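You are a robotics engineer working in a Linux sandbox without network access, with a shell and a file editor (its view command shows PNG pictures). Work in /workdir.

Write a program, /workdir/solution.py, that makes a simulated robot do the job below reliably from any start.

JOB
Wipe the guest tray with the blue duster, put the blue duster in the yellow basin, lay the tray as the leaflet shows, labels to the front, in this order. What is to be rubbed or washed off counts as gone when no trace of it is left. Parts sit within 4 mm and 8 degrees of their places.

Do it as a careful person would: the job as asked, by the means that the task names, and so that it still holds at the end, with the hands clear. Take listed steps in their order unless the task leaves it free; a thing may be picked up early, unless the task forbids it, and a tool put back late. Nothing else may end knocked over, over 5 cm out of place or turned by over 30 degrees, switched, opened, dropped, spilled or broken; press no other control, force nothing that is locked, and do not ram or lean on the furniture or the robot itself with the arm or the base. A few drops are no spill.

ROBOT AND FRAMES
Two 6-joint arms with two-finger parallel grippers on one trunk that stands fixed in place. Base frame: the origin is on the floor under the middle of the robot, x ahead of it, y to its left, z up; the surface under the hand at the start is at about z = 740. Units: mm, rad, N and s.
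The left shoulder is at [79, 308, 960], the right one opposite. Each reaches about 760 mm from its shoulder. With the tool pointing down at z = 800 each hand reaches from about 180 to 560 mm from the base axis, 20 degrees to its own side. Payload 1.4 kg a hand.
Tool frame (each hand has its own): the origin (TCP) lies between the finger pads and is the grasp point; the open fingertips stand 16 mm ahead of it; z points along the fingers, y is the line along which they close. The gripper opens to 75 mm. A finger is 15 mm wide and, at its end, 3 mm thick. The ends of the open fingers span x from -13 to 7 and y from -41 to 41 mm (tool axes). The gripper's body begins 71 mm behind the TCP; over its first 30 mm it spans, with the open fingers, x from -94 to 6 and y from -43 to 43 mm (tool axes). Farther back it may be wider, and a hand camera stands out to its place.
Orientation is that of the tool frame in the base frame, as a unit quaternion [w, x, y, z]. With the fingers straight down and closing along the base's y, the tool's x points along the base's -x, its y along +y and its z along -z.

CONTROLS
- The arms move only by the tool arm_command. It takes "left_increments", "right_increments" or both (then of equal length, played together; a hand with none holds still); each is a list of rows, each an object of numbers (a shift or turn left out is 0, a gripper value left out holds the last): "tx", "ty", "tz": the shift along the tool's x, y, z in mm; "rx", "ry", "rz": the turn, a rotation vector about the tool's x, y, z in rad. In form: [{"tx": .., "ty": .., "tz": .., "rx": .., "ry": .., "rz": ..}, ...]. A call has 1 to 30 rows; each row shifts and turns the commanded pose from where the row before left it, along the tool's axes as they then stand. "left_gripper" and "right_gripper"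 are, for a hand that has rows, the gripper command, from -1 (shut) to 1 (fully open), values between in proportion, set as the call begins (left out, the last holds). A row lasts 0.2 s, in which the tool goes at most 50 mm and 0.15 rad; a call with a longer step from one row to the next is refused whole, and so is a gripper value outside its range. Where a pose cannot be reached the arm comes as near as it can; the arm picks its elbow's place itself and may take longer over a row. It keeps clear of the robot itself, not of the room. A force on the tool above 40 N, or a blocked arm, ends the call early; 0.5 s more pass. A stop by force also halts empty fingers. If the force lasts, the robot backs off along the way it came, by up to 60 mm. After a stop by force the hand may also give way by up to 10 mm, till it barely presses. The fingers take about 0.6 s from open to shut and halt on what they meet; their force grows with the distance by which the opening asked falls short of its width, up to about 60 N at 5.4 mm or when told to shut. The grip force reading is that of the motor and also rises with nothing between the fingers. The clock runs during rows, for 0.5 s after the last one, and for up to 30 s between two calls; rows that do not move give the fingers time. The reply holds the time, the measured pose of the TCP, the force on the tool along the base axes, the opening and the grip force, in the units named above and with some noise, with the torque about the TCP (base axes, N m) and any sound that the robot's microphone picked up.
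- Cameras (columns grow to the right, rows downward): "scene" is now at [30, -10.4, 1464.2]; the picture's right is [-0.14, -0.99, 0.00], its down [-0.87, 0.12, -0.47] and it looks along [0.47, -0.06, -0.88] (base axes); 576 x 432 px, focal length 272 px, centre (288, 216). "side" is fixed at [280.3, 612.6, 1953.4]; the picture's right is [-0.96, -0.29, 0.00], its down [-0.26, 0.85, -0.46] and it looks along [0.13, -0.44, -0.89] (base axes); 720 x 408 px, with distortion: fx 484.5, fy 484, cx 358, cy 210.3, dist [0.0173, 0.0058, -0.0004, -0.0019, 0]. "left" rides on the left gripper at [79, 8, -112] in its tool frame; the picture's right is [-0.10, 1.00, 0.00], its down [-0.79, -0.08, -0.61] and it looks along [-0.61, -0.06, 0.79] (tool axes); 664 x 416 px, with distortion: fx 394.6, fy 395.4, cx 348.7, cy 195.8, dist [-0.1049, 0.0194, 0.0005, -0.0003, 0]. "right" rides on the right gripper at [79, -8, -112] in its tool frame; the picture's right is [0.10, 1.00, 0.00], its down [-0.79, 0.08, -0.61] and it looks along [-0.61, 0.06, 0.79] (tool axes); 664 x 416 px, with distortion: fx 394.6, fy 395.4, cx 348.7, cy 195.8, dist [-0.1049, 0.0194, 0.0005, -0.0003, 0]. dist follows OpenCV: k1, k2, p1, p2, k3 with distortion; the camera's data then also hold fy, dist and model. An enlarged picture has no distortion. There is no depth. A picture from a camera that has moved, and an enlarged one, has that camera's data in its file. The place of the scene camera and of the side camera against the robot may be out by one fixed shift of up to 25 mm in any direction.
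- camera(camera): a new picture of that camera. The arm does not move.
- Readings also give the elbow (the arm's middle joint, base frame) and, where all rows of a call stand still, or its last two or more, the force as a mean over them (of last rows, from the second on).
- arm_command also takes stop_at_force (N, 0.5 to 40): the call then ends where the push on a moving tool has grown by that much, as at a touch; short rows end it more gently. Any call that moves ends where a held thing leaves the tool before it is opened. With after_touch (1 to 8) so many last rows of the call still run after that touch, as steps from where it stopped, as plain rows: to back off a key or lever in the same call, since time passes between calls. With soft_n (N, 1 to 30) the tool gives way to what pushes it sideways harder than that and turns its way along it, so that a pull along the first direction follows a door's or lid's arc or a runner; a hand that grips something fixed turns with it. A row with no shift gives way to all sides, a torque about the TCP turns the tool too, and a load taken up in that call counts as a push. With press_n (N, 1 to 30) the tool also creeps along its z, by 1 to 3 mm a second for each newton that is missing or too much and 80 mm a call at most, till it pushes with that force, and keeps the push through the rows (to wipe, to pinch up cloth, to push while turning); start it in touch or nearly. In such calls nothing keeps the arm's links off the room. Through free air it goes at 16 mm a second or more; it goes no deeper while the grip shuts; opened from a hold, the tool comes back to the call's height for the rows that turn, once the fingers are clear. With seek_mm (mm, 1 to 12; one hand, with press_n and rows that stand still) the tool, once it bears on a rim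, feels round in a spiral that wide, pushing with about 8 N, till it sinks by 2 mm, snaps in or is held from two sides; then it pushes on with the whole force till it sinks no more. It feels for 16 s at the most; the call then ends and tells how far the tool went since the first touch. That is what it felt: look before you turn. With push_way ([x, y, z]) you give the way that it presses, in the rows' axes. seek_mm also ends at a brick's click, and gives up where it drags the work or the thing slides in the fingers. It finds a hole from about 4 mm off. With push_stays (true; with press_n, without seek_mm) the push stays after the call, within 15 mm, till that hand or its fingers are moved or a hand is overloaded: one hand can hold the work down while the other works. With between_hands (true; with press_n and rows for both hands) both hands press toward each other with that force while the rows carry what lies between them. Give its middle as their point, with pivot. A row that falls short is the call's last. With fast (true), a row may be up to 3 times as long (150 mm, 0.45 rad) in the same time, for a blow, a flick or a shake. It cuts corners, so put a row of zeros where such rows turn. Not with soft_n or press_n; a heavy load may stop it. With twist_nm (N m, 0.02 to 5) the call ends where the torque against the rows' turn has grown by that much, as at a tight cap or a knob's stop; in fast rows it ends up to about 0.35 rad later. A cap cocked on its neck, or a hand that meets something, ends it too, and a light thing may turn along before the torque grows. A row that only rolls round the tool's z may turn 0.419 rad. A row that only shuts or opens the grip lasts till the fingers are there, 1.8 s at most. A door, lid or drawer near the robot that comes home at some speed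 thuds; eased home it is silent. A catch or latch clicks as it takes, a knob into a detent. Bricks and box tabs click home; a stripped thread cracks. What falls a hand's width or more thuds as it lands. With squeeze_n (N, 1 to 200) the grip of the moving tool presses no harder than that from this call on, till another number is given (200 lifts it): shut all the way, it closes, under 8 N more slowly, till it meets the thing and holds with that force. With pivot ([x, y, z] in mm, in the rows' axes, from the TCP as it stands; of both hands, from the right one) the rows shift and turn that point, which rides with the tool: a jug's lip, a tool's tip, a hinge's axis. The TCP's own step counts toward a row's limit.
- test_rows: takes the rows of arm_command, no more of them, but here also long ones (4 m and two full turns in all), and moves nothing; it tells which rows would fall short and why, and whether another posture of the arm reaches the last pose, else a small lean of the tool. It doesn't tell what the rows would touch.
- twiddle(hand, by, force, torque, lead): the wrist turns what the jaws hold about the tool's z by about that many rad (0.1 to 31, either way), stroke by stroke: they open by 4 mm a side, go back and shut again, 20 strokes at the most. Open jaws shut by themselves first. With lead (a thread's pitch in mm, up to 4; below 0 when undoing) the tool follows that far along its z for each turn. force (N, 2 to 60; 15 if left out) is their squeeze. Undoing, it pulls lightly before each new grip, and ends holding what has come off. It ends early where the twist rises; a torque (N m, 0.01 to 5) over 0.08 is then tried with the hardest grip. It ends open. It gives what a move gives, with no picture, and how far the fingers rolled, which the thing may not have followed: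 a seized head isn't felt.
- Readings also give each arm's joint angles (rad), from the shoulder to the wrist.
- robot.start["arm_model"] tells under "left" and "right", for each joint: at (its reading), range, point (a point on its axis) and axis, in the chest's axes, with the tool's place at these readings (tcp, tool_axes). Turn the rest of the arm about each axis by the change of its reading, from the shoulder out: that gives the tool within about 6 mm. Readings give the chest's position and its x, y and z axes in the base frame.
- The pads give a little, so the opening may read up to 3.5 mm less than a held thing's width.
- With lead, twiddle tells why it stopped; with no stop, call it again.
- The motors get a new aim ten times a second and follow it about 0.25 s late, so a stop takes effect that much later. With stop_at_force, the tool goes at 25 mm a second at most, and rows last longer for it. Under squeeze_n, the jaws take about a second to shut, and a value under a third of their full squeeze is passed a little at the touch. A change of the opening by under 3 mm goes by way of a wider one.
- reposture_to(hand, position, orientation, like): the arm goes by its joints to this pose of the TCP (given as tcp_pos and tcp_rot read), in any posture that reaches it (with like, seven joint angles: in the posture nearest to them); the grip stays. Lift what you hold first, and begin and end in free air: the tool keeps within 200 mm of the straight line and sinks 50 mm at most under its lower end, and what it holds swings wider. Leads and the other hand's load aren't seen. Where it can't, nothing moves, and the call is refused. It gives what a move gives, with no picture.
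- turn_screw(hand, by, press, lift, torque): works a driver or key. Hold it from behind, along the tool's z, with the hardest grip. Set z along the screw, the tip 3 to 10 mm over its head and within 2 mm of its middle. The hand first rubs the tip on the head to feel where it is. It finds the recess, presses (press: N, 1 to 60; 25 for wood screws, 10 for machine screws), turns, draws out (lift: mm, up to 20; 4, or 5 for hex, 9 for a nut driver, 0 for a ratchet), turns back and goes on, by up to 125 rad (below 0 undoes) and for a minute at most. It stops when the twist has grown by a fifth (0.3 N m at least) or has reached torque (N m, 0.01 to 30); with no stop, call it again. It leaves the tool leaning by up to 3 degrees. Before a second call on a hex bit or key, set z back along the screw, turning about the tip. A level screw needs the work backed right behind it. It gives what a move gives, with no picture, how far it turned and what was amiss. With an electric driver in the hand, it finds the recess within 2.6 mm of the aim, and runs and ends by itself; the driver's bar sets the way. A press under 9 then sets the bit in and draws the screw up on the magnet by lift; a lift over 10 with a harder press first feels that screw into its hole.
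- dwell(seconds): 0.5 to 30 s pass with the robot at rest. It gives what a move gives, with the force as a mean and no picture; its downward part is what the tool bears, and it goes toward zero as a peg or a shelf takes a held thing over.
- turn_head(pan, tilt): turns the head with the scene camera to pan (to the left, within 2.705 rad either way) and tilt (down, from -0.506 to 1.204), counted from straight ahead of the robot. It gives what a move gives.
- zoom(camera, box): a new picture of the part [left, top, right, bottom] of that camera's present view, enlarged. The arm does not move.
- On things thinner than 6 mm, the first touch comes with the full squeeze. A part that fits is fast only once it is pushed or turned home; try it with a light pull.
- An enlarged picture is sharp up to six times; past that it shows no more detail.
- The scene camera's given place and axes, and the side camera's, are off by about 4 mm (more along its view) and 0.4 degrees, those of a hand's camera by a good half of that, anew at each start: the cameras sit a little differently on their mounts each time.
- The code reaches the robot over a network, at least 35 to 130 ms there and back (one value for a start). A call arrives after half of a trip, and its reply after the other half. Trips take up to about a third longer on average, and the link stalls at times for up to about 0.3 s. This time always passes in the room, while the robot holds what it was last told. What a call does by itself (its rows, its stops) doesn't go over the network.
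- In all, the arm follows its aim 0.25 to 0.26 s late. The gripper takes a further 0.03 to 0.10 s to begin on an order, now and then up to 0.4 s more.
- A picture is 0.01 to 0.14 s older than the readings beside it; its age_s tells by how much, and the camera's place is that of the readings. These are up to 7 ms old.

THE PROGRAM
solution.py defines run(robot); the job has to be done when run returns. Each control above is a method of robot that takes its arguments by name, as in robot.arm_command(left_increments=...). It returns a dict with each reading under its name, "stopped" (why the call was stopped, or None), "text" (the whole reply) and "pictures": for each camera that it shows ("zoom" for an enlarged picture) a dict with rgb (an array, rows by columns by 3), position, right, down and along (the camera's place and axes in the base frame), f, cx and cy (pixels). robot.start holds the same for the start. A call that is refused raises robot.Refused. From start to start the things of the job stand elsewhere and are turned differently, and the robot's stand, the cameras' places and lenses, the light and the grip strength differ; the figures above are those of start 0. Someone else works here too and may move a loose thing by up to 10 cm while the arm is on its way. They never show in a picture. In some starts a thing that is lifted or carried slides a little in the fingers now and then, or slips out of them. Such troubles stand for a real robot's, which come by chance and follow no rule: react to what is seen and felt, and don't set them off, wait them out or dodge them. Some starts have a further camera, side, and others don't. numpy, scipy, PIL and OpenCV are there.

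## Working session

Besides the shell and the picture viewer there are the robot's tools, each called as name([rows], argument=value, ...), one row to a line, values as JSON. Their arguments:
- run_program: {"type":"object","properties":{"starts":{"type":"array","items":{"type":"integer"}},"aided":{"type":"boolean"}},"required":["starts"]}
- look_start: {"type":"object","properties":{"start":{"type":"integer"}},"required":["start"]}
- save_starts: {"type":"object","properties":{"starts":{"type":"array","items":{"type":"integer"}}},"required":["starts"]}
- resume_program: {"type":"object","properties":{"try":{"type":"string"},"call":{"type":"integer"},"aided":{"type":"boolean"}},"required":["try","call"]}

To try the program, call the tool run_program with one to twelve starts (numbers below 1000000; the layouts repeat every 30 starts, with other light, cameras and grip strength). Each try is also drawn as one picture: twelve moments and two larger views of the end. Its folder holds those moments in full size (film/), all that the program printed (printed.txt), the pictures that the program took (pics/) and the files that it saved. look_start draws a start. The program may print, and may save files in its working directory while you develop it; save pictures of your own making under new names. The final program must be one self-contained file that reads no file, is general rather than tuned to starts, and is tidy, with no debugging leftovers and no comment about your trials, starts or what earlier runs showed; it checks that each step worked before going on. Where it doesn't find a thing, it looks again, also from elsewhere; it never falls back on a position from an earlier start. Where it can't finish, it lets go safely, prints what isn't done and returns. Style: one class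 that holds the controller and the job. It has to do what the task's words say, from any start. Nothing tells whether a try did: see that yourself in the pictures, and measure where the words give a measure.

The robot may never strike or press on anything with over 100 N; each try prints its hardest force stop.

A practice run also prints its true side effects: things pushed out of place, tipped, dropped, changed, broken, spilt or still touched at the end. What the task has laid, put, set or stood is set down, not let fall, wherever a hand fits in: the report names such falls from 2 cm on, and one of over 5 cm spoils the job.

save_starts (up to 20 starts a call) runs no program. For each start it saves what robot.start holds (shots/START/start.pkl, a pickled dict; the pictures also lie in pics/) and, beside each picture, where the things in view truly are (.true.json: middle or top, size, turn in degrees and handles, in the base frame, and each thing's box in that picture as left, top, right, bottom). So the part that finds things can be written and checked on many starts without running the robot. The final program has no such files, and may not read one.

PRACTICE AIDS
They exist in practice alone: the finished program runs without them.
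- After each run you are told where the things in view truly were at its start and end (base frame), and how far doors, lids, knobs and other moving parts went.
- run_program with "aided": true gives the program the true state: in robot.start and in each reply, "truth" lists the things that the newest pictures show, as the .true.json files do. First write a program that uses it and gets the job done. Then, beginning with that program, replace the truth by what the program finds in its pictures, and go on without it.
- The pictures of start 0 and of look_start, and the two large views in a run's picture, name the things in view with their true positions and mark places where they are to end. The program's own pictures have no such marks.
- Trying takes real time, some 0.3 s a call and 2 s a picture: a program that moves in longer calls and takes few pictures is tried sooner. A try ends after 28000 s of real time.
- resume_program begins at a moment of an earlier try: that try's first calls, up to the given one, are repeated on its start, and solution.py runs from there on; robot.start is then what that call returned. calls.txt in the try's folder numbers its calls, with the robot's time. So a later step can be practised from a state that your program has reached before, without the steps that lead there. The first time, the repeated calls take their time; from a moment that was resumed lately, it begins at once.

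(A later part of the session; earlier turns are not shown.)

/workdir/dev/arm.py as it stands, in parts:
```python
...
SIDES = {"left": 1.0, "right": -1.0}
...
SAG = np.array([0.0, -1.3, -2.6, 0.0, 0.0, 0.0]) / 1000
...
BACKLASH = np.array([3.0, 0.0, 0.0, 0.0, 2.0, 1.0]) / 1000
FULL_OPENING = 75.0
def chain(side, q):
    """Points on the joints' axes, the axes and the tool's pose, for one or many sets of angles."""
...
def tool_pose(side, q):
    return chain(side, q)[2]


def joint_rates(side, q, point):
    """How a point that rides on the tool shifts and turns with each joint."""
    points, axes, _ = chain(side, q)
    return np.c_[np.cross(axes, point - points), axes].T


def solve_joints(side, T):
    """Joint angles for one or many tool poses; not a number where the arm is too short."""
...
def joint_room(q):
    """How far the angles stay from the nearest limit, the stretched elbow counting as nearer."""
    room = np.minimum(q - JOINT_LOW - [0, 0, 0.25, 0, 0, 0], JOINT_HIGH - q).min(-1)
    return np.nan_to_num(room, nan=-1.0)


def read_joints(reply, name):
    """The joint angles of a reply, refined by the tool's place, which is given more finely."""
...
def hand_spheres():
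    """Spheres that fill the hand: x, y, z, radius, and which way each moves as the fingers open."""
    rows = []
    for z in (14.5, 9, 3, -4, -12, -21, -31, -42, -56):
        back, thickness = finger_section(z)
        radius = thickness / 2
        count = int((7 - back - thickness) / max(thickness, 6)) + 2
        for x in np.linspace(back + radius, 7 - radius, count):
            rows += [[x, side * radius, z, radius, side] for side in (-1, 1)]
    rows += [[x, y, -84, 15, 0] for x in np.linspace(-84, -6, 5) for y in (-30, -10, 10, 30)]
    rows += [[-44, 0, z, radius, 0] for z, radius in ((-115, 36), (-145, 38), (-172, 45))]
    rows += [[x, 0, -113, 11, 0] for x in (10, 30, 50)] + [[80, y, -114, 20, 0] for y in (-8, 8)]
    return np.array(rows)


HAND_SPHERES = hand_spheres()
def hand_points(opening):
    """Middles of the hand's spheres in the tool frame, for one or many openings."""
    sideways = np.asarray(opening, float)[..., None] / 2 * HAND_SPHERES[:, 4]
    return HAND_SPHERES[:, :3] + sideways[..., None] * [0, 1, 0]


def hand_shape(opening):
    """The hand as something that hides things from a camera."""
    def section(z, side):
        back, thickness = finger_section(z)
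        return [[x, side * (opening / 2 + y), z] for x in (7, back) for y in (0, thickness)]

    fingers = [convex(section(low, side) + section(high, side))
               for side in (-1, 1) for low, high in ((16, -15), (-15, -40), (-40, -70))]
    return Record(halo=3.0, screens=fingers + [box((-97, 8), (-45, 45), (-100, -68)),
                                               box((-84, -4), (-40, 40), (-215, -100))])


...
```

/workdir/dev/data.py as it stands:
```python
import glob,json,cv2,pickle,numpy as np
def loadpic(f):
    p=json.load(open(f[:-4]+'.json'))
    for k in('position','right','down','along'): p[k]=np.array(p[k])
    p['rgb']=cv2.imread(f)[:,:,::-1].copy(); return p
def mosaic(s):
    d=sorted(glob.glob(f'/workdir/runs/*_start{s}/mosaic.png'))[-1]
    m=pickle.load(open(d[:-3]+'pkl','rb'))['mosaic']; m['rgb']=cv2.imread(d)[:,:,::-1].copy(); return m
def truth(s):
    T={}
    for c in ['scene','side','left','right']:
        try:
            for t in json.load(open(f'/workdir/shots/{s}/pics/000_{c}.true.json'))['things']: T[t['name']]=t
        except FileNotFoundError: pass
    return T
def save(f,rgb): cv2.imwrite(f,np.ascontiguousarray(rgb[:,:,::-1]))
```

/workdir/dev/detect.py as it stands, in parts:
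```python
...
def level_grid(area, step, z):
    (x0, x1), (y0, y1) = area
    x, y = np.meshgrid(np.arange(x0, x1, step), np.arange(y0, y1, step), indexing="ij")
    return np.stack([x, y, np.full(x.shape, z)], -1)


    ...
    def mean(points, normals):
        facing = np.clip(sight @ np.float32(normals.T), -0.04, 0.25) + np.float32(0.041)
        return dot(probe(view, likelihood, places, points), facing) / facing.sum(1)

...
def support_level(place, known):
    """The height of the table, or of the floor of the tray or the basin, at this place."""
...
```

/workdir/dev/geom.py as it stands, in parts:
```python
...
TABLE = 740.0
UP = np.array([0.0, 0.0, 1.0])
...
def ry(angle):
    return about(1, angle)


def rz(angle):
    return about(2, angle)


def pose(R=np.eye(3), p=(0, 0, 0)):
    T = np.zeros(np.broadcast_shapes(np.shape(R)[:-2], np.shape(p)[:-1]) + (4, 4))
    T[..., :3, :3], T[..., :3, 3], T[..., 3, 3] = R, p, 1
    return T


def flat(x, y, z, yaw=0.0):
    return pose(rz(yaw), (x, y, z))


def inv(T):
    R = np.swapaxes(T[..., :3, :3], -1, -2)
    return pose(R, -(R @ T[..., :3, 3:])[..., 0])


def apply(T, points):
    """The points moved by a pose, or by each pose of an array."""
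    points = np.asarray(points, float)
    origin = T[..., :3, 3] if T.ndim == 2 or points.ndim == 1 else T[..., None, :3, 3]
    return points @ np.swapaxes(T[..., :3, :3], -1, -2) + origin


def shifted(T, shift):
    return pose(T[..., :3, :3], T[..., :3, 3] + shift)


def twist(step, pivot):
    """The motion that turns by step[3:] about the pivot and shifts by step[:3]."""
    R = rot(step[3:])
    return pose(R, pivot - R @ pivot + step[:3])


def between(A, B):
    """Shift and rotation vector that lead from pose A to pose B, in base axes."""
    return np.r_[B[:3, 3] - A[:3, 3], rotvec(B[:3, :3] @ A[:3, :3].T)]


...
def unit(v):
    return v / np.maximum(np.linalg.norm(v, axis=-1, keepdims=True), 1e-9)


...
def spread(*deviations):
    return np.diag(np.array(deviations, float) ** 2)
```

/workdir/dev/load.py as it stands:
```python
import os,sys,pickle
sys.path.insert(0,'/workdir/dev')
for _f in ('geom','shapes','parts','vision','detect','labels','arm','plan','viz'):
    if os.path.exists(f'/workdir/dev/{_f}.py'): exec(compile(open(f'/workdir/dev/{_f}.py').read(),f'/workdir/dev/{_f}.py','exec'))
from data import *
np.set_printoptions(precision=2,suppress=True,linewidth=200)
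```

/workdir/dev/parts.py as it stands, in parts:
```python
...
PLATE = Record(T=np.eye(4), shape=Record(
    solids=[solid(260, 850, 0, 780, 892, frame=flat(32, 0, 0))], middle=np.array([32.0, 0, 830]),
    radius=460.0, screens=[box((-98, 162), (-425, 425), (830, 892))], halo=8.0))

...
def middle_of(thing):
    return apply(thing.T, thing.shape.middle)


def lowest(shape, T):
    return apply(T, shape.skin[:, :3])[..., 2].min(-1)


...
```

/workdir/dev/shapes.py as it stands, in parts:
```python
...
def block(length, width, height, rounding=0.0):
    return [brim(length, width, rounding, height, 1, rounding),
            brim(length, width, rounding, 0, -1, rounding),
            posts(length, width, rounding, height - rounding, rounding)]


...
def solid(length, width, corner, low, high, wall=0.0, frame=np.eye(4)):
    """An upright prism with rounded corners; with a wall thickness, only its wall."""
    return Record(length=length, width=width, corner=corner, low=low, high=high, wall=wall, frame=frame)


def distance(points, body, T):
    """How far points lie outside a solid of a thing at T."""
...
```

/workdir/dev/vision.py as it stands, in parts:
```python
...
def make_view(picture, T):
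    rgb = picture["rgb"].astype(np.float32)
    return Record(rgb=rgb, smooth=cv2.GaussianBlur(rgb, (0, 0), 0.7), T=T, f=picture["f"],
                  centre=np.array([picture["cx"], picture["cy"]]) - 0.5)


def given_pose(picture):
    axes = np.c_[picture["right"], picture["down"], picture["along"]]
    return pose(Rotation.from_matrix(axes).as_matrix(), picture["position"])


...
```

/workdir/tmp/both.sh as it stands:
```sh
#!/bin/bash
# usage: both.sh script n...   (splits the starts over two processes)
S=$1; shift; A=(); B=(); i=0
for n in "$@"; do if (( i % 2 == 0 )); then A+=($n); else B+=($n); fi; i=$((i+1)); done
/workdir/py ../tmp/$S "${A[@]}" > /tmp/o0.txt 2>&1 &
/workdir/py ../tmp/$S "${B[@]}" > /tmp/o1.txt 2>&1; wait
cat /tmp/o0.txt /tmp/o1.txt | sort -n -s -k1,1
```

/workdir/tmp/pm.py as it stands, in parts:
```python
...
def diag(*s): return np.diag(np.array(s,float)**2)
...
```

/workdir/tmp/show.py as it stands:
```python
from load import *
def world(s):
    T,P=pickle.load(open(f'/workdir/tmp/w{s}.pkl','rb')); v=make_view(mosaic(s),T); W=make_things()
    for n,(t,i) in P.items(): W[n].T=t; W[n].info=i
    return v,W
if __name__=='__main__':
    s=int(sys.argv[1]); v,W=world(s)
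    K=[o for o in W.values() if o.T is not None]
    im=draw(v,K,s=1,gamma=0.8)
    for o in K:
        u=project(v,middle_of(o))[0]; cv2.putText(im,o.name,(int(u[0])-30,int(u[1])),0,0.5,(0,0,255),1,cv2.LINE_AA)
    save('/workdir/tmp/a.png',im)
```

```bash
cd /workdir && cat > dev/track.py <<'E'


# ---------------------------------------------------------------- where a hand truly is
# An arm's errors are learnt from its camera by a Kalman filter. They are: lasting offsets of the
# joints, offsets that fade as the arm moves on, the camera's seat, and the robot's stand.

LASTING, FADING, SEAT, STAND_ERROR = (slice(k, k + 6) for k in (0, 6, 12, 18))
FADING_SPREAD = np.array([2.0, 3.0, 3.0, 3.0, 3.0, 3.0]) / 1000
FIRST_DOUBT = spread(0.012, *[0.028] * 5, *FADING_SPREAD, *[2.2] * 3, *[0.005] * 3,
                     6, 6, 2, 0.004, 0.004, 0.008)
TABLE_MIDDLE = np.array([400.0, 0.0, TABLE])


def make_arm(name, start):
    side, q = SIDES[name], read_joints(start, name)
    read = tool_pose(side, q)
    return Record(name=name, side=side, q=q, command=read, in_step=False, sag=SAG.copy(),
                  play=np.zeros(6), errors=np.zeros(24), doubt=FIRST_DOUBT.copy(),
                  mount=inv(read) @ given_pose(start["pictures"][name]),
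                  opening=FULL_OPENING, gap=FULL_OPENING, held=None, grip=None, parked=False)


def note_joints(arm, q):
    keep = np.ones(24)
    keep[FADING] = np.exp(-np.linalg.norm(q - arm.q) / 1.5)
    arm.errors = arm.errors * keep
    arm.doubt = arm.doubt * np.outer(keep, keep) + FIRST_DOUBT * (1 - keep ** 2)
    arm.play = np.clip(arm.play - (q - arm.q), -BACKLASH, BACKLASH)
    arm.q = q


def joint_offsets(arm):
    return arm.errors[LASTING] + arm.errors[FADING] + arm.play


def true_tool(arm, q=None):
    """Where the tool truly is at these readings, or at the present ones."""
    q = arm.q if q is None else q
    return twist(arm.errors[STAND_ERROR], TABLE_MIDDLE) @ tool_pose(arm.side, q + joint_offsets(arm))


def readings_for(arm, T):
    """The joint readings at which the tool truly has this pose, or each of these."""
    return solve_joints(arm.side, inv(twist(arm.errors[STAND_ERROR], TABLE_MIDDLE)) @ T) - joint_offsets(arm)


def camera_seat(arm):
    return twist(arm.errors[SEAT], arm.mount[:3, 3]) @ arm.mount


def carry_over(lever):
    """Turns a shift and turn about one point into those about a point that lies a lever away."""
    return np.block([[np.eye(3), np.cross(np.eye(3), lever).T], [np.zeros((3, 3)), np.eye(3)]])


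def camera_rates(arm, pivot):
    """How the camera shifts and turns, about the pivot, with each of the arm's errors."""
    tool = true_tool(arm)
    joints = joint_rates(arm.side, arm.q + joint_offsets(arm), pivot)
    seat = carry_over(pivot - apply(tool, arm.mount[:3, 3])) @ np.kron(np.eye(2), tool[:3, :3])
    return np.hstack([joints, joints, seat, carry_over(pivot - TABLE_MIDDLE)])


def learn(arm, rates, prior, step, information):
    """Takes in a measurement that has moved its prior by a step and adds this information."""
    gain = arm.doubt @ rates.T @ np.linalg.inv(prior)
    arm.errors = arm.errors + gain @ step
    arm.doubt = arm.doubt - gain @ (prior - np.linalg.inv(np.linalg.inv(prior) + information)) @ gain.T


def locate_camera(arm, view, landmarks, screens):
    """Fits the hand's picture to the things around, learns from it, and tells how well they agree."""
    view.T = true_tool(arm) @ camera_seat(arm)
    pivot = view.T[:3, 3] + 220 * view.T[:3, 2]
    rates = camera_rates(arm, pivot)
    prior = rates @ arm.doubt @ rates.T + spread(0.4, 0.4, 0.4, 0.002, 0.002, 0.002)
    result = fit(view, landmarks, screens, pivot, 2 * prior)
    if result.support > 0.42 and result.count > 60:
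        learn(arm, rates, prior, -result.step, result.information)
        view.T = true_tool(arm) @ camera_seat(arm)
    return result
E
sed -i "s/'arm','plan'/'arm','track','plan'/" dev/load.py
cat > tmp/kf.py <<'E'
import sys; sys.path.insert(0,'/workdir/tmp')
from show import *
import load
R=[]
for s in map(int,sys.argv[1:]):
    _,W=world(s); K=[o for o in W.values() if o.T is not None]; st=pickle.load(open(f'/workdir/shots/{s}/start.pkl','rb'))
    L=pickle.load(open(f'../runs/007_start{s}/hand.pkl','rb'))
    for h in SIDES:
        arm=make_arm(h,st); out=[]; t0=time.time()
        for k,l in enumerate(x for x in L if x['h']==h):
            p=dict(l['pic']); Km=np.array([[p['f'],0,p['cx']-.5],[0,p['fy'],p['cy']-.5],[0,0,1]]); K2=Km.copy(); K2[1,1]=K2[0,0]=p['f']
            p['rgb']=cv2.undistort(p['rgb'],Km,np.array(p['dist']),None,K2); v=make_view(p,np.eye(4))
            q=l['q']; J=joint_rates(arm.side,q,tool_pose(arm.side,q)[:3,3])[:3]; q=q+J.T@np.linalg.solve(J@J.T+300**2*np.eye(3),l['T'][:3,3]-tool_pose(arm.side,q)[:3,3])
            note_joints(arm,q); A=true_tool(arm); C=A@camera_seat(arm)
            r=locate_camera(arm,v,K,K+[PLATE,Record(shape=hand_shape(75),T=A)])
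            d=between(C@inv(arm.mount),v.T@inv(arm.mount)); out.append((r.support,r.count,np.linalg.norm(d[:3]),np.linalg.norm(d[3:])*1000))
            if k>5: R.append(d)
        out=np.array(out); print(s,h,'%.2fs'%((time.time()-t0)/24),'sup',(out[:,0]*100).astype(int),'\n',s,'   d',out[:,2].round(1),'\n',s,'   seat',arm.errors[SEAT]*[1,1,1,1e3,1e3,1e3],np.sqrt(np.diag(arm.doubt))[SEAT][:3],'stand',arm.errors[STAND_ERROR]*[1,1,1,1e3,1e3,1e3],'off',(arm.errors[LASTING]*1000).round())
print(99,np.sqrt((np.array(R)**2).mean(0))*[1,1,1,1e3,1e3,1e3])
E
tmp/both.sh kf.py 0 1 3 4
```

```text
0 left 0.07s sup [79 78 72 64 76 93 57 81 61 76 80 77 64 72 65 63 68 79 74 67 65 65 67 72] 
 0    d [12.7  2.4  1.9  1.7  0.3  1.9  1.5  0.8  1.2  0.4  1.2  0.7  0.7  0.7  0.4  0.7  0.5  0.8  0.3  0.8  0.7  0.5  0.4  0.5] 
 0    seat [ 2.64 -1.42  0.63 -4.09  0.33  0.4 ] [0.28 0.62 1.  ] stand [-15.69   1.16  -1.35   3.56  -0.48   5.79] off [ -4.   0. -11. -41. -12. -18.]
0 right 0.07s sup [80 87 79 75 67 76 67 74 80 72 79 75 64 76 61 69 64 77 72 70 79 69 73 71] 
 0    d [4.5 1.7 1.2 2.  2.6 0.9 2.1 1.5 1.1 0.6 1.6 0.7 0.9 0.6 0.4 0.8 0.6 1.1 0.6 1.3 2.1 1.6 0.8 1.2] 
 0    seat [-1.03  0.63 -0.98  1.35 -3.66 -1.25] [0.26 0.63 0.89] stand [-2.02 -4.22 -0.75 -4.77 -3.04 -0.03] off [ -3.  -1.   9. -15. -27. -27.]
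1 left 0.06s sup [71 69 73 71 76 92 75 69 98 90 63 68 77 87 83 78 77 96 84 75 66 74 73 97] 
 1    d [9.3 3.3 1.2 1.6 2.8 1.5 1.2 0.8 1.  0.7 2.7 0.6 0.6 0.7 1.3 1.6 1.3 1.2 0.4 1.2 0.5 0.6 1.5 1. ] 
 1    seat [ 2.29  3.11  2.77 -1.04  3.95 -0.75] [0.25 0.62 0.91] stand [ 4.13 -4.92 -1.35  5.62 -3.67  2.  ] off [  3.   3.   1.  30. -16.  31.]
1 right 0.07s sup [66 85 64 66 76 61 70 74 77 64 57 96 57 62 74 67 67 78 70 62 77 86 83 65] 
 1    d [15.1  6.   0.9  1.7  1.6  1.1  0.8  1.2  0.7  0.4  1.   1.5  0.4  1.2  1.1  0.8  0.4  1.5  0.9  1.3  0.4  0.8  0.5  0.6] 
 1    seat [-0.91  2.39  1.07 -4.5   4.78 -1.83] [0.27 0.62 0.84] stand [-12.3   -3.14  -1.86  -2.57  -3.51  -3.37] off [  3.   5.  -4. -40.  -4. -12.]
3 left 0.07s sup [94 70 74 93 94 85 74 97 85 92 82 94 81 85 61 90 82 81 81 88 72 60 74 68] 
 3    d [9.3 5.  0.9 2.  0.8 1.3 1.7 0.8 1.2 1.7 1.5 0.7 0.7 0.7 2.8 0.6 0.9 1.1 0.5 0.6 0.8 1.3 1.6 0.8] 
 3    seat [ 0.24 -3.05  1.82 -4.93 -0.05  0.9 ] [0.26 0.62 0.95] stand [ 6.75  3.43 -0.95  5.15 -2.5  -2.31] off [  8.   9.  -4.  22.  -7. -30.]
3 right 0.07s sup [75 73 82 87 68 81 89 81 86 80 90 75 72 89 65 79 71 84 80 81 76 87 89 70] 
 3    d [10.4  1.9  2.6  3.6  0.8  0.8  0.5  0.8  0.7  0.8  0.7  1.5  0.8  0.6  0.4  1.4  1.2  1.2  0.4  1.4  1.2  1.9  0.8  0.5] 
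 3    seat [ 1.15 -3.87 -0.65 -0.71  1.61  1.04] [0.24 0.61 0.87] stand [ 7.35  4.62  0.19 -3.23 -3.78  1.89] off [  2.  10.  -7.  15.  12. -42.]
4 left 0.06s sup [93 93 72 83 88 79 83 87 79 82 77 74 86 92 80 97 79 82 81 73 62 79 74 80] 
 4    d [4.1 1.8 6.2 0.9 1.3 0.6 1.4 1.1 0.6 1.4 1.3 2.4 1.5 1.8 1.3 0.5 0.6 0.2 0.4 0.9 0.6 0.6 0.8 0.7] 
 4    seat [-4.31 -1.45  4.3   2.33 -0.22  1.53] [0.28 0.63 0.93] stand [-0.11  0.33  0.28  4.64 -2.36 -3.36] off [ -7.   1.   6. -11. -45.  27.]
4 right 0.07s sup [71 97 88 76 85 92 76 69 58 82 88 97 87 81 82 69 78 84 79 82 79 75 76 88] 
 4    d [8.3 1.7 1.9 1.2 1.6 1.1 1.4 2.3 0.9 0.8 1.2 1.1 0.9 1.5 1.6 1.5 0.8 0.2 1.5 0.7 0.9 0.8 0.9 0.4] 
 4    seat [-0.34 -1.32 -1.32 -0.47 -0.15  1.1 ] [0.29 0.63 0.87] stand [ 9.96 -0.02 -0.11 -5.59 -4.12  1.14] off [ -9.  -3.  22.  18. -26.  -3.]
99 [0.65 0.52 0.68 2.17 2.69 1.23]
99 [0.64 0.66 0.63 1.89 2.8  1.26]
```

```bash
cd /workdir && python3 - <<'E'
p='dev/arm.py'; s=open(p).read()
s=s.replace('''    rows += [[x, 0, -113, 11, 0] for x in (10, 30, 50)] + [[80, y, -114, 20, 0] for y in (-8, 8)]
    return np.array(rows)
''','''    rows += [[x, 0, -113, 11, 0] for x in (10, 30, 50)] + [[80, y, -114, 17, 0] for y in (-8, 8)]
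    return np.array(rows)
''')
s=s.replace('''def hand_shape(opening):''','''def arm_spheres(side, q, tool, opening):
    """Middles and radii of spheres that fill the hand, the wrist and the forearm."""
    points = chain(side, q)[0]
    shares = np.array([[0.0], [0.25], [0.5], [0.75]])
    fore = points[..., 3:4, :] + shares * (points[..., 2:3, :] - points[..., 3:4, :])
    return (np.concatenate([apply(tool, hand_points(opening)), points[..., 4:5, :], fore], -2),
            np.r_[HAND_SPHERES[:, 3], [45] * 5])


def hand_shape(opening):''')
open(p,'w').write(s)
p='dev/parts.py'; s=open(p).read()
s=s.replace("solids=[solid(260, 850, 0, 780, 892, frame=flat(32, 0, 0))], middle=np.array([32.0, 0, 830]),\n    radius=460.0","solids=[solid(260, 850, 0, 600, 892, frame=flat(32, 0, 0))], middle=np.array([32.0, 0, 830]),\n    radius=460.0")
open(p,'w').write(s)
E
cat > dev/plan.py <<'E'


# ---------------------------------------------------------------- planning

PAD = np.array([-3.0, 0.0, 8.0])
LENS_AXIS = np.array([-0.61, 0.0, 0.79])
PARKED = np.array([2.35, 0.3, 1.6, 1.24, 0.0, 0.0])
TUCKED = np.array([0.0, 0.0, 1.75, 1.39, 0.0, 0.0])
CLEAR_HEIGHT = TABLE + 130
REGRASP_COST = 3.0


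def clearance(points, radii, obstacles):
    """The least gap between each set of spheres and the obstacles, up to 40 mm."""
    gaps = np.full(points.shape[:-1], 40.0)
    radii = np.broadcast_to(radii, gaps.shape)
    for thing in obstacles:
        offset = points - middle_of(thing)
        near = np.einsum("...i,...i", offset, offset) < (thing.shape.radius + radii + 40) ** 2
        for body in thing.shape.solids if near.any() else ():
            gaps[near] = np.minimum(gaps[near], distance(points[near], body, thing.T) - radii[near])
    return gaps.min(-1)


def grasps(thing):
    """Ways to take a thing: poses of the tool, poses of the thing in the shut hand, widths, costs."""
    tools, widths, costs = [], [], []
    for pinch_at in thing.shape.pinches:
        ways = np.arange(24) / 12 if pinch_at.axis is None else np.array([0.5, 1.5]) - pinch_at.axis / 2
        R = (rz(np.pi * ways)[:, None] @ ry(np.radians(np.arange(0, 360, 7.5)))).reshape(-1, 3, 3)
        poses = thing.T @ pose(R, pinch_at.point - R @ PAD)
        poses = poses[(poses[:, 2, 2] < -0.42) & (np.abs(poses[:, 2, 1]) < 0.12)]
        tools.append(poses)
        widths += [pinch_at.width] * len(poses)
        costs += [pinch_at.cost] * len(poses)
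    tools, widths, costs = np.vstack(tools), np.array(widths), np.array(costs)
    level = unit(np.cross(tools[:, :3, 1], UP))
    options = []
    for skew in np.radians([0, -10, 10, -20, 20, -30, 30]):
        R = Rotation.from_rotvec(level * skew).as_matrix() @ tools[:, :3, :3]
        skewed = pose(R, apply(tools, PAD) - R @ PAD)
        tips = apply(skewed, hand_points(widths + 8)[:, HAND_SPHERES[:, 2] > 0])[..., 2].min(1) - 1.5
        rise = np.maximum(lowest(thing.shape, thing.T) + 3.5 - tips, 0)
        options.append((shifted(skewed, rise[:, None] * UP), inv(shifted(tools, rise[:, None] * UP)) @ thing.T,
                        widths, np.where(rise < 9, costs + rise / 6 + 12 * abs(skew), np.inf)))
    return [np.concatenate(column) for column in zip(*options)]


def reach_costs(arm, tools, rise):
    """How awkward these poses are for the arm, which also has to get that far above them."""
    room = np.minimum(*(joint_room(readings_for(arm, shifted(tools, z * UP))) for z in (0, rise)))
    tilt = np.arccos(np.clip(-tools[:, 2, 2], -1, 1))
    costs = 1.5 * tilt ** 2 + 1.5 * np.clip(1 - room / 0.25, 0, 1) ** 2
    return np.where((room > 0.02) & (tilt < 1.15), costs, np.inf)


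def room_costs(arm, tools, widths, margins, obstacles, thing):
    """How tight it is for the open hand around a thing at these poses, and the openings that suit."""
    q, costs, openings = readings_for(arm, tools), [], []
    for margin, cost in margins:
        opening = np.minimum(widths + margin, FULL_OPENING)
        points, radii = arm_spheres(arm.side, q, tools, opening)
        gap = clearance(points, radii, obstacles)
        over_table = points[..., 2] - radii - TABLE
        blocked = (gap < 1.5) | (over_table.min(1) < 2) | (clearance(points, radii, thing) < 1)
        body = np.minimum(gap, over_table[:, radii > 8].min(1))
        costs.append(np.where(blocked, np.inf, cost + 2.5 * np.clip(1 - body / 14, 0, 1) ** 2))
        openings.append(opening)
    best = np.argmin(costs, 0), np.arange(len(tools))
    return np.array(costs)[best], np.array(openings)[best]


def rise_over(T, shape, obstacles):
    """How far a thing at T has to rise to be free of whatever it stands in."""
    probe_points = apply(T, shape.skin[:, :3])
    tops = [apply(other.T, other.shape.skin[:, :3])[:, 2].max() for other in obstacles
            if other.shape.floor and clearance(probe_points, 0.0, [other]) < 8]
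    return max([lowest(shape, T)] + tops) - lowest(shape, T)


def pick_options(arm, thing, obstacles):
    """The best grasps that this arm can take a thing with, as a record of arrays."""
    tools, grips, widths, costs = grasps(thing)
    costs = costs + reach_costs(arm, tools, rise_over(thing.T, thing.shape, obstacles) + 35)
    chosen = np.argsort(costs)[:min(np.isfinite(costs).sum(), 600)]
    tight, openings = room_costs(arm, tools[chosen], widths[chosen], ((24, 0), (14, 0.5), (8, 2)), obstacles, [thing])
    chosen, tight, openings = (v[np.isfinite(tight)] for v in (chosen, tight, openings))
    return Record(tools=tools[chosen], grips=grips[chosen], widths=widths[chosen], openings=openings,
                  costs=costs[chosen] + tight)


def best_place(arm, shape, picks, targets, obstacles, exact):
    """The cheapest of these grasps and target poses, or nothing. An exact place needs a good view."""
    pick, target = (k.ravel() for k in np.indices((len(picks.costs), len(targets))))
    tools = targets[target] @ inv(picks.grips)[pick]
    grazing = np.clip(0.55 + tools[:, 2, :3] @ LENS_AXIS, 0, 1)
    costs = picks.costs[pick] + (8 if exact else 1) * grazing
    costs = costs + reach_costs(arm, tools, rise_over(targets[0], shape, obstacles) + 35)
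    order = np.argsort(costs)[:np.isfinite(costs).sum()]
    best = None
    for batch in np.array_split(order, len(order) // 80 + 1)[:8]:
        if not len(batch) or best and best.cost < costs[batch[0]] + 0.3:
            break
        tight, openings = room_costs(arm, tools[batch], picks.widths[pick[batch]],
                                     ((20, 0), (12, 0.2), (6, 0.6)), obstacles, [])
        k = np.argmin(costs[batch] + tight)
        if costs[batch[k]] + tight[k] < (best.cost if best else np.inf):
            i = pick[batch[k]]
            best = Record(arm=arm, cost=costs[batch[k]] + tight[k], tool=picks.tools[i], grip=picks.grips[i],
                          width=picks.widths[i], opening=picks.openings[i], target=targets[target[batch[k]]],
                          release=openings[k], final=exact)
    return best


def cheapest(moves):
    return min((move for move in moves if move), key=lambda move: move.cost, default=None)


def free_spots(arms, shape, obstacles, region):
    """Places on the table or the tray, within the region, where a thing can be put down for a while."""
    places = level_grid(SEARCH_AREA, 15, TABLE).reshape(-1, 3)
    places = places[(places[:, :2] @ region[:, :2].T + region[:, 2] < -10).all(1)]
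    places[:, 2] = [support_level(place, obstacles) for place in places]
    extent = np.linalg.norm(shape.skin[:, :2], axis=1).max()
    spheres = places[:, None] + np.outer([extent + 1, 12, 60], UP)
    low = clearance(places[:, None] + 10 * UP + extent * rz(np.arange(16) * np.pi / 8)[:, :, 0] * [[[1]], [[0.5]]][0], 0.0, obstacles)
    return places, low
E
echo
```

```text
(no output)
```

```bash
cd /workdir; ls -la . dev tmp; wc -l dev/*.py
```

```text
.:
total 60
drwxr-xr-x  8 agent agent  4096 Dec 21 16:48 .
drwxr-xr-x 22 root  root   4096 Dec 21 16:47 ..
drwxr-xr-x  2 agent agent  4096 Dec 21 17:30 dev
drwxr-xr-x  2 agent agent  4096 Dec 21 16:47 pics
-rwxr-xr-x  1 agent agent   106 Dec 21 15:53 py
drwxr-xr-x 49 agent agent  4096 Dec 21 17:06 runs
drwxr-xr-x 34 agent agent  4096 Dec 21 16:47 shots
-rw-r--r--  1 agent agent 12805 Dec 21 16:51 solution.py
drwxr-xr-x  3 agent agent  4096 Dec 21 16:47 start0
drwxr-xr-x  2 agent agent  4096 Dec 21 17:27 tmp

dev:
total 100
drwxr-xr-x 2 agent agent  4096 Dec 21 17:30 .
drwxr-xr-x 8 agent agent  4096 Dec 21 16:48 ..
-rw-r--r-- 1 agent agent  6607 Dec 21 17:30 arm.py
-rw-r--r-- 1 agent agent   421 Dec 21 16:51 ctl.py
-rw-r--r-- 1 agent agent   715 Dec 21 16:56 data.py
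-rw-r--r-- 1 agent agent 12297 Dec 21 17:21 detect.py
-rw-r--r-- 1 agent agent  2349 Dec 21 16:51 geom.py
-rw-r--r-- 1 agent agent  2092 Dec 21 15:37 kin.py
-rw-r--r-- 1 agent agent   357 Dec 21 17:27 load.py
-rw-r--r-- 1 agent agent  8458 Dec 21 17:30 parts.py
-rw-r--r-- 1 agent agent  6861 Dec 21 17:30 plan.py
-rw-r--r-- 1 agent agent  5094 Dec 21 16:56 shapes.py
-rw-r--r-- 1 agent agent  3588 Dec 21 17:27 track.py
-rw-r--r-- 1 agent agent 10203 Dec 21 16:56 vision.py
-rw-r--r-- 1 agent agent   972 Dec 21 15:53 viz.py

tmp:
total 35328
drwxr-xr-x 2 agent agent     4096 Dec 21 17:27 .
drwxr-xr-x 8 agent agent     4096 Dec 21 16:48 ..
-rw-r--r-- 1 agent agent  1674779 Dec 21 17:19 a.png
-rw-r--r-- 1 agent agent  1344862 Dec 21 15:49 b.png
-rwxr-xr-x 1 agent agent      356 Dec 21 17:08 both.sh
-rw-r--r-- 1 agent agent     4053 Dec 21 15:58 bundle.py
-rw-r--r-- 1 agent agent     1094 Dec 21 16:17 cams.pkl
-rw-r--r-- 1 agent agent 32567580 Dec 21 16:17 closeups.pkl
-rw-r--r-- 1 agent agent     1277 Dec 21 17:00 d0.txt
-rw-r--r-- 1 agent agent     2106 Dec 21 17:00 d1.txt
-rw-r--r-- 1 agent agent     2306 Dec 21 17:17 det.py
-rw-r--r-- 1 agent agent     1262 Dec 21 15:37 e1.py
-rw-r--r-- 1 agent agent     2074 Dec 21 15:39 e2.py
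-rw-r--r-- 1 agent agent     3607 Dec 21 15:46 e3.py
-rw-r--r-- 1 agent agent     1409 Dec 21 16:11 e4.py
-rw-r--r-- 1 agent agent     1787 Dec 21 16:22 e5.py
-rw-r--r-- 1 agent agent      961 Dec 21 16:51 e6.py
-rw-r--r-- 1 agent agent   194898 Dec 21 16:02 err.pkl
-rw-r--r-- 1 agent agent     1546 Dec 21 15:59 err.py
-rw-r--r-- 1 agent agent     3316 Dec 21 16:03 errfit.py
-rw-r--r-- 1 agent agent     1158 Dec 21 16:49 fr.py
-rw-r--r-- 1 agent agent     1112 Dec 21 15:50 g.py
-rw-r--r-- 1 agent agent     1542 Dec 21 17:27 kf.py
-rw-r--r-- 1 agent agent     1377 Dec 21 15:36 kinfit.py
-rw-r--r-- 1 agent agent     2451 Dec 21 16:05 leaf.py
-rw-r--r-- 1 agent agent      773 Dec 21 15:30 mont.py
-rw-r--r-- 1 agent agent     3063 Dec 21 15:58 pm.py
-rw-r--r-- 1 agent agent      184 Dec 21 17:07 prof.py
-rw-r--r-- 1 agent agent      508 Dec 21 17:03 show.py
-rw-r--r-- 1 agent agent     1446 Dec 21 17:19 t.py
-rw-r--r-- 1 agent agent      733 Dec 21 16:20 v.py
-rw-r--r-- 1 agent agent      349 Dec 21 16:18 v2.py
-rw-r--r-- 1 agent agent     5049 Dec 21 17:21 w0.pkl
-rw-r--r-- 1 agent agent     5049 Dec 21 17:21 w1.pkl
-rw-r--r-- 1 agent agent     5049 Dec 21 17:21 w10.pkl
-rw-r--r-- 1 agent agent     5049 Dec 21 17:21 w11.pkl
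-rw-r--r-- 1 agent agent     4826 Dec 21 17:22 w12.pkl
-rw-r--r-- 1 agent agent     5049 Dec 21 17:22 w13.pkl
-rw-r--r-- 1 agent agent     5049 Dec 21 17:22 w14.pkl
-rw-r--r-- 1 agent agent     5049 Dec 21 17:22 w15.pkl
-rw-r--r-- 1 agent agent     5049 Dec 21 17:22 w16.pkl
-rw-r--r-- 1 agent agent     5049 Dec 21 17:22 w17.pkl
-rw-r--r-- 1 agent agent     5049 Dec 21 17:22 w18.pkl
-rw-r--r-- 1 agent agent     5049 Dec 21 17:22 w19.pkl
-rw-r--r-- 1 agent agent     5049 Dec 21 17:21 w2.pkl
-rw-r--r-- 1 agent agent     5049 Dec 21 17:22 w20.pkl
-rw-r--r-- 1 agent agent     5049 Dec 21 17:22 w21.pkl
-rw-r--r-- 1 agent agent     4603 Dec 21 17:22 w22.pkl
-rw-r--r-- 1 agent agent     5049 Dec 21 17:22 w23.pkl
-rw-r--r-- 1 agent agent     5049 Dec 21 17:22 w24.pkl
-rw-r--r-- 1 agent agent     5049 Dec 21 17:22 w25.pkl
-rw-r--r-- 1 agent agent     4826 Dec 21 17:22 w26.pkl
-rw-r--r-- 1 agent agent     5049 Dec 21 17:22 w27.pkl
-rw-r--r-- 1 agent agent     5049 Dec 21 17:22 w28.pkl
-rw-r--r-- 1 agent agent     4603 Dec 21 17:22 w29.pkl
-rw-r--r-- 1 agent agent     5049 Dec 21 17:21 w3.pkl
-rw-r--r-- 1 agent agent     5049 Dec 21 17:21 w4.pkl
-rw-r--r-- 1 agent agent     5049 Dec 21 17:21 w5.pkl
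-rw-r--r-- 1 agent agent     5049 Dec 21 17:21 w6.pkl
-rw-r--r-- 1 agent agent     5049 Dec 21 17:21 w7.pkl
-rw-r--r-- 1 agent agent     5049 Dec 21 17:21 w8.pkl
-rw-r--r-- 1 agent agent     5049 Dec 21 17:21 w9.pkl
-rw-r--r-- 1 agent agent     1481 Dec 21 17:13 why.py
-rw-r--r-- 1 agent agent    16961 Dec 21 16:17 worlds.pkl
  147 dev/arm.py
   13 dev/ctl.py
   16 dev/data.py
  232 dev/detect.py
   99 dev/geom.py
   41 dev/kin.py
    6 dev/load.py
  156 dev/parts.py
  127 dev/plan.py
  107 dev/shapes.py
   81 dev/track.py
  205 dev/vision.py
   21 dev/viz.py
 1251 total
```

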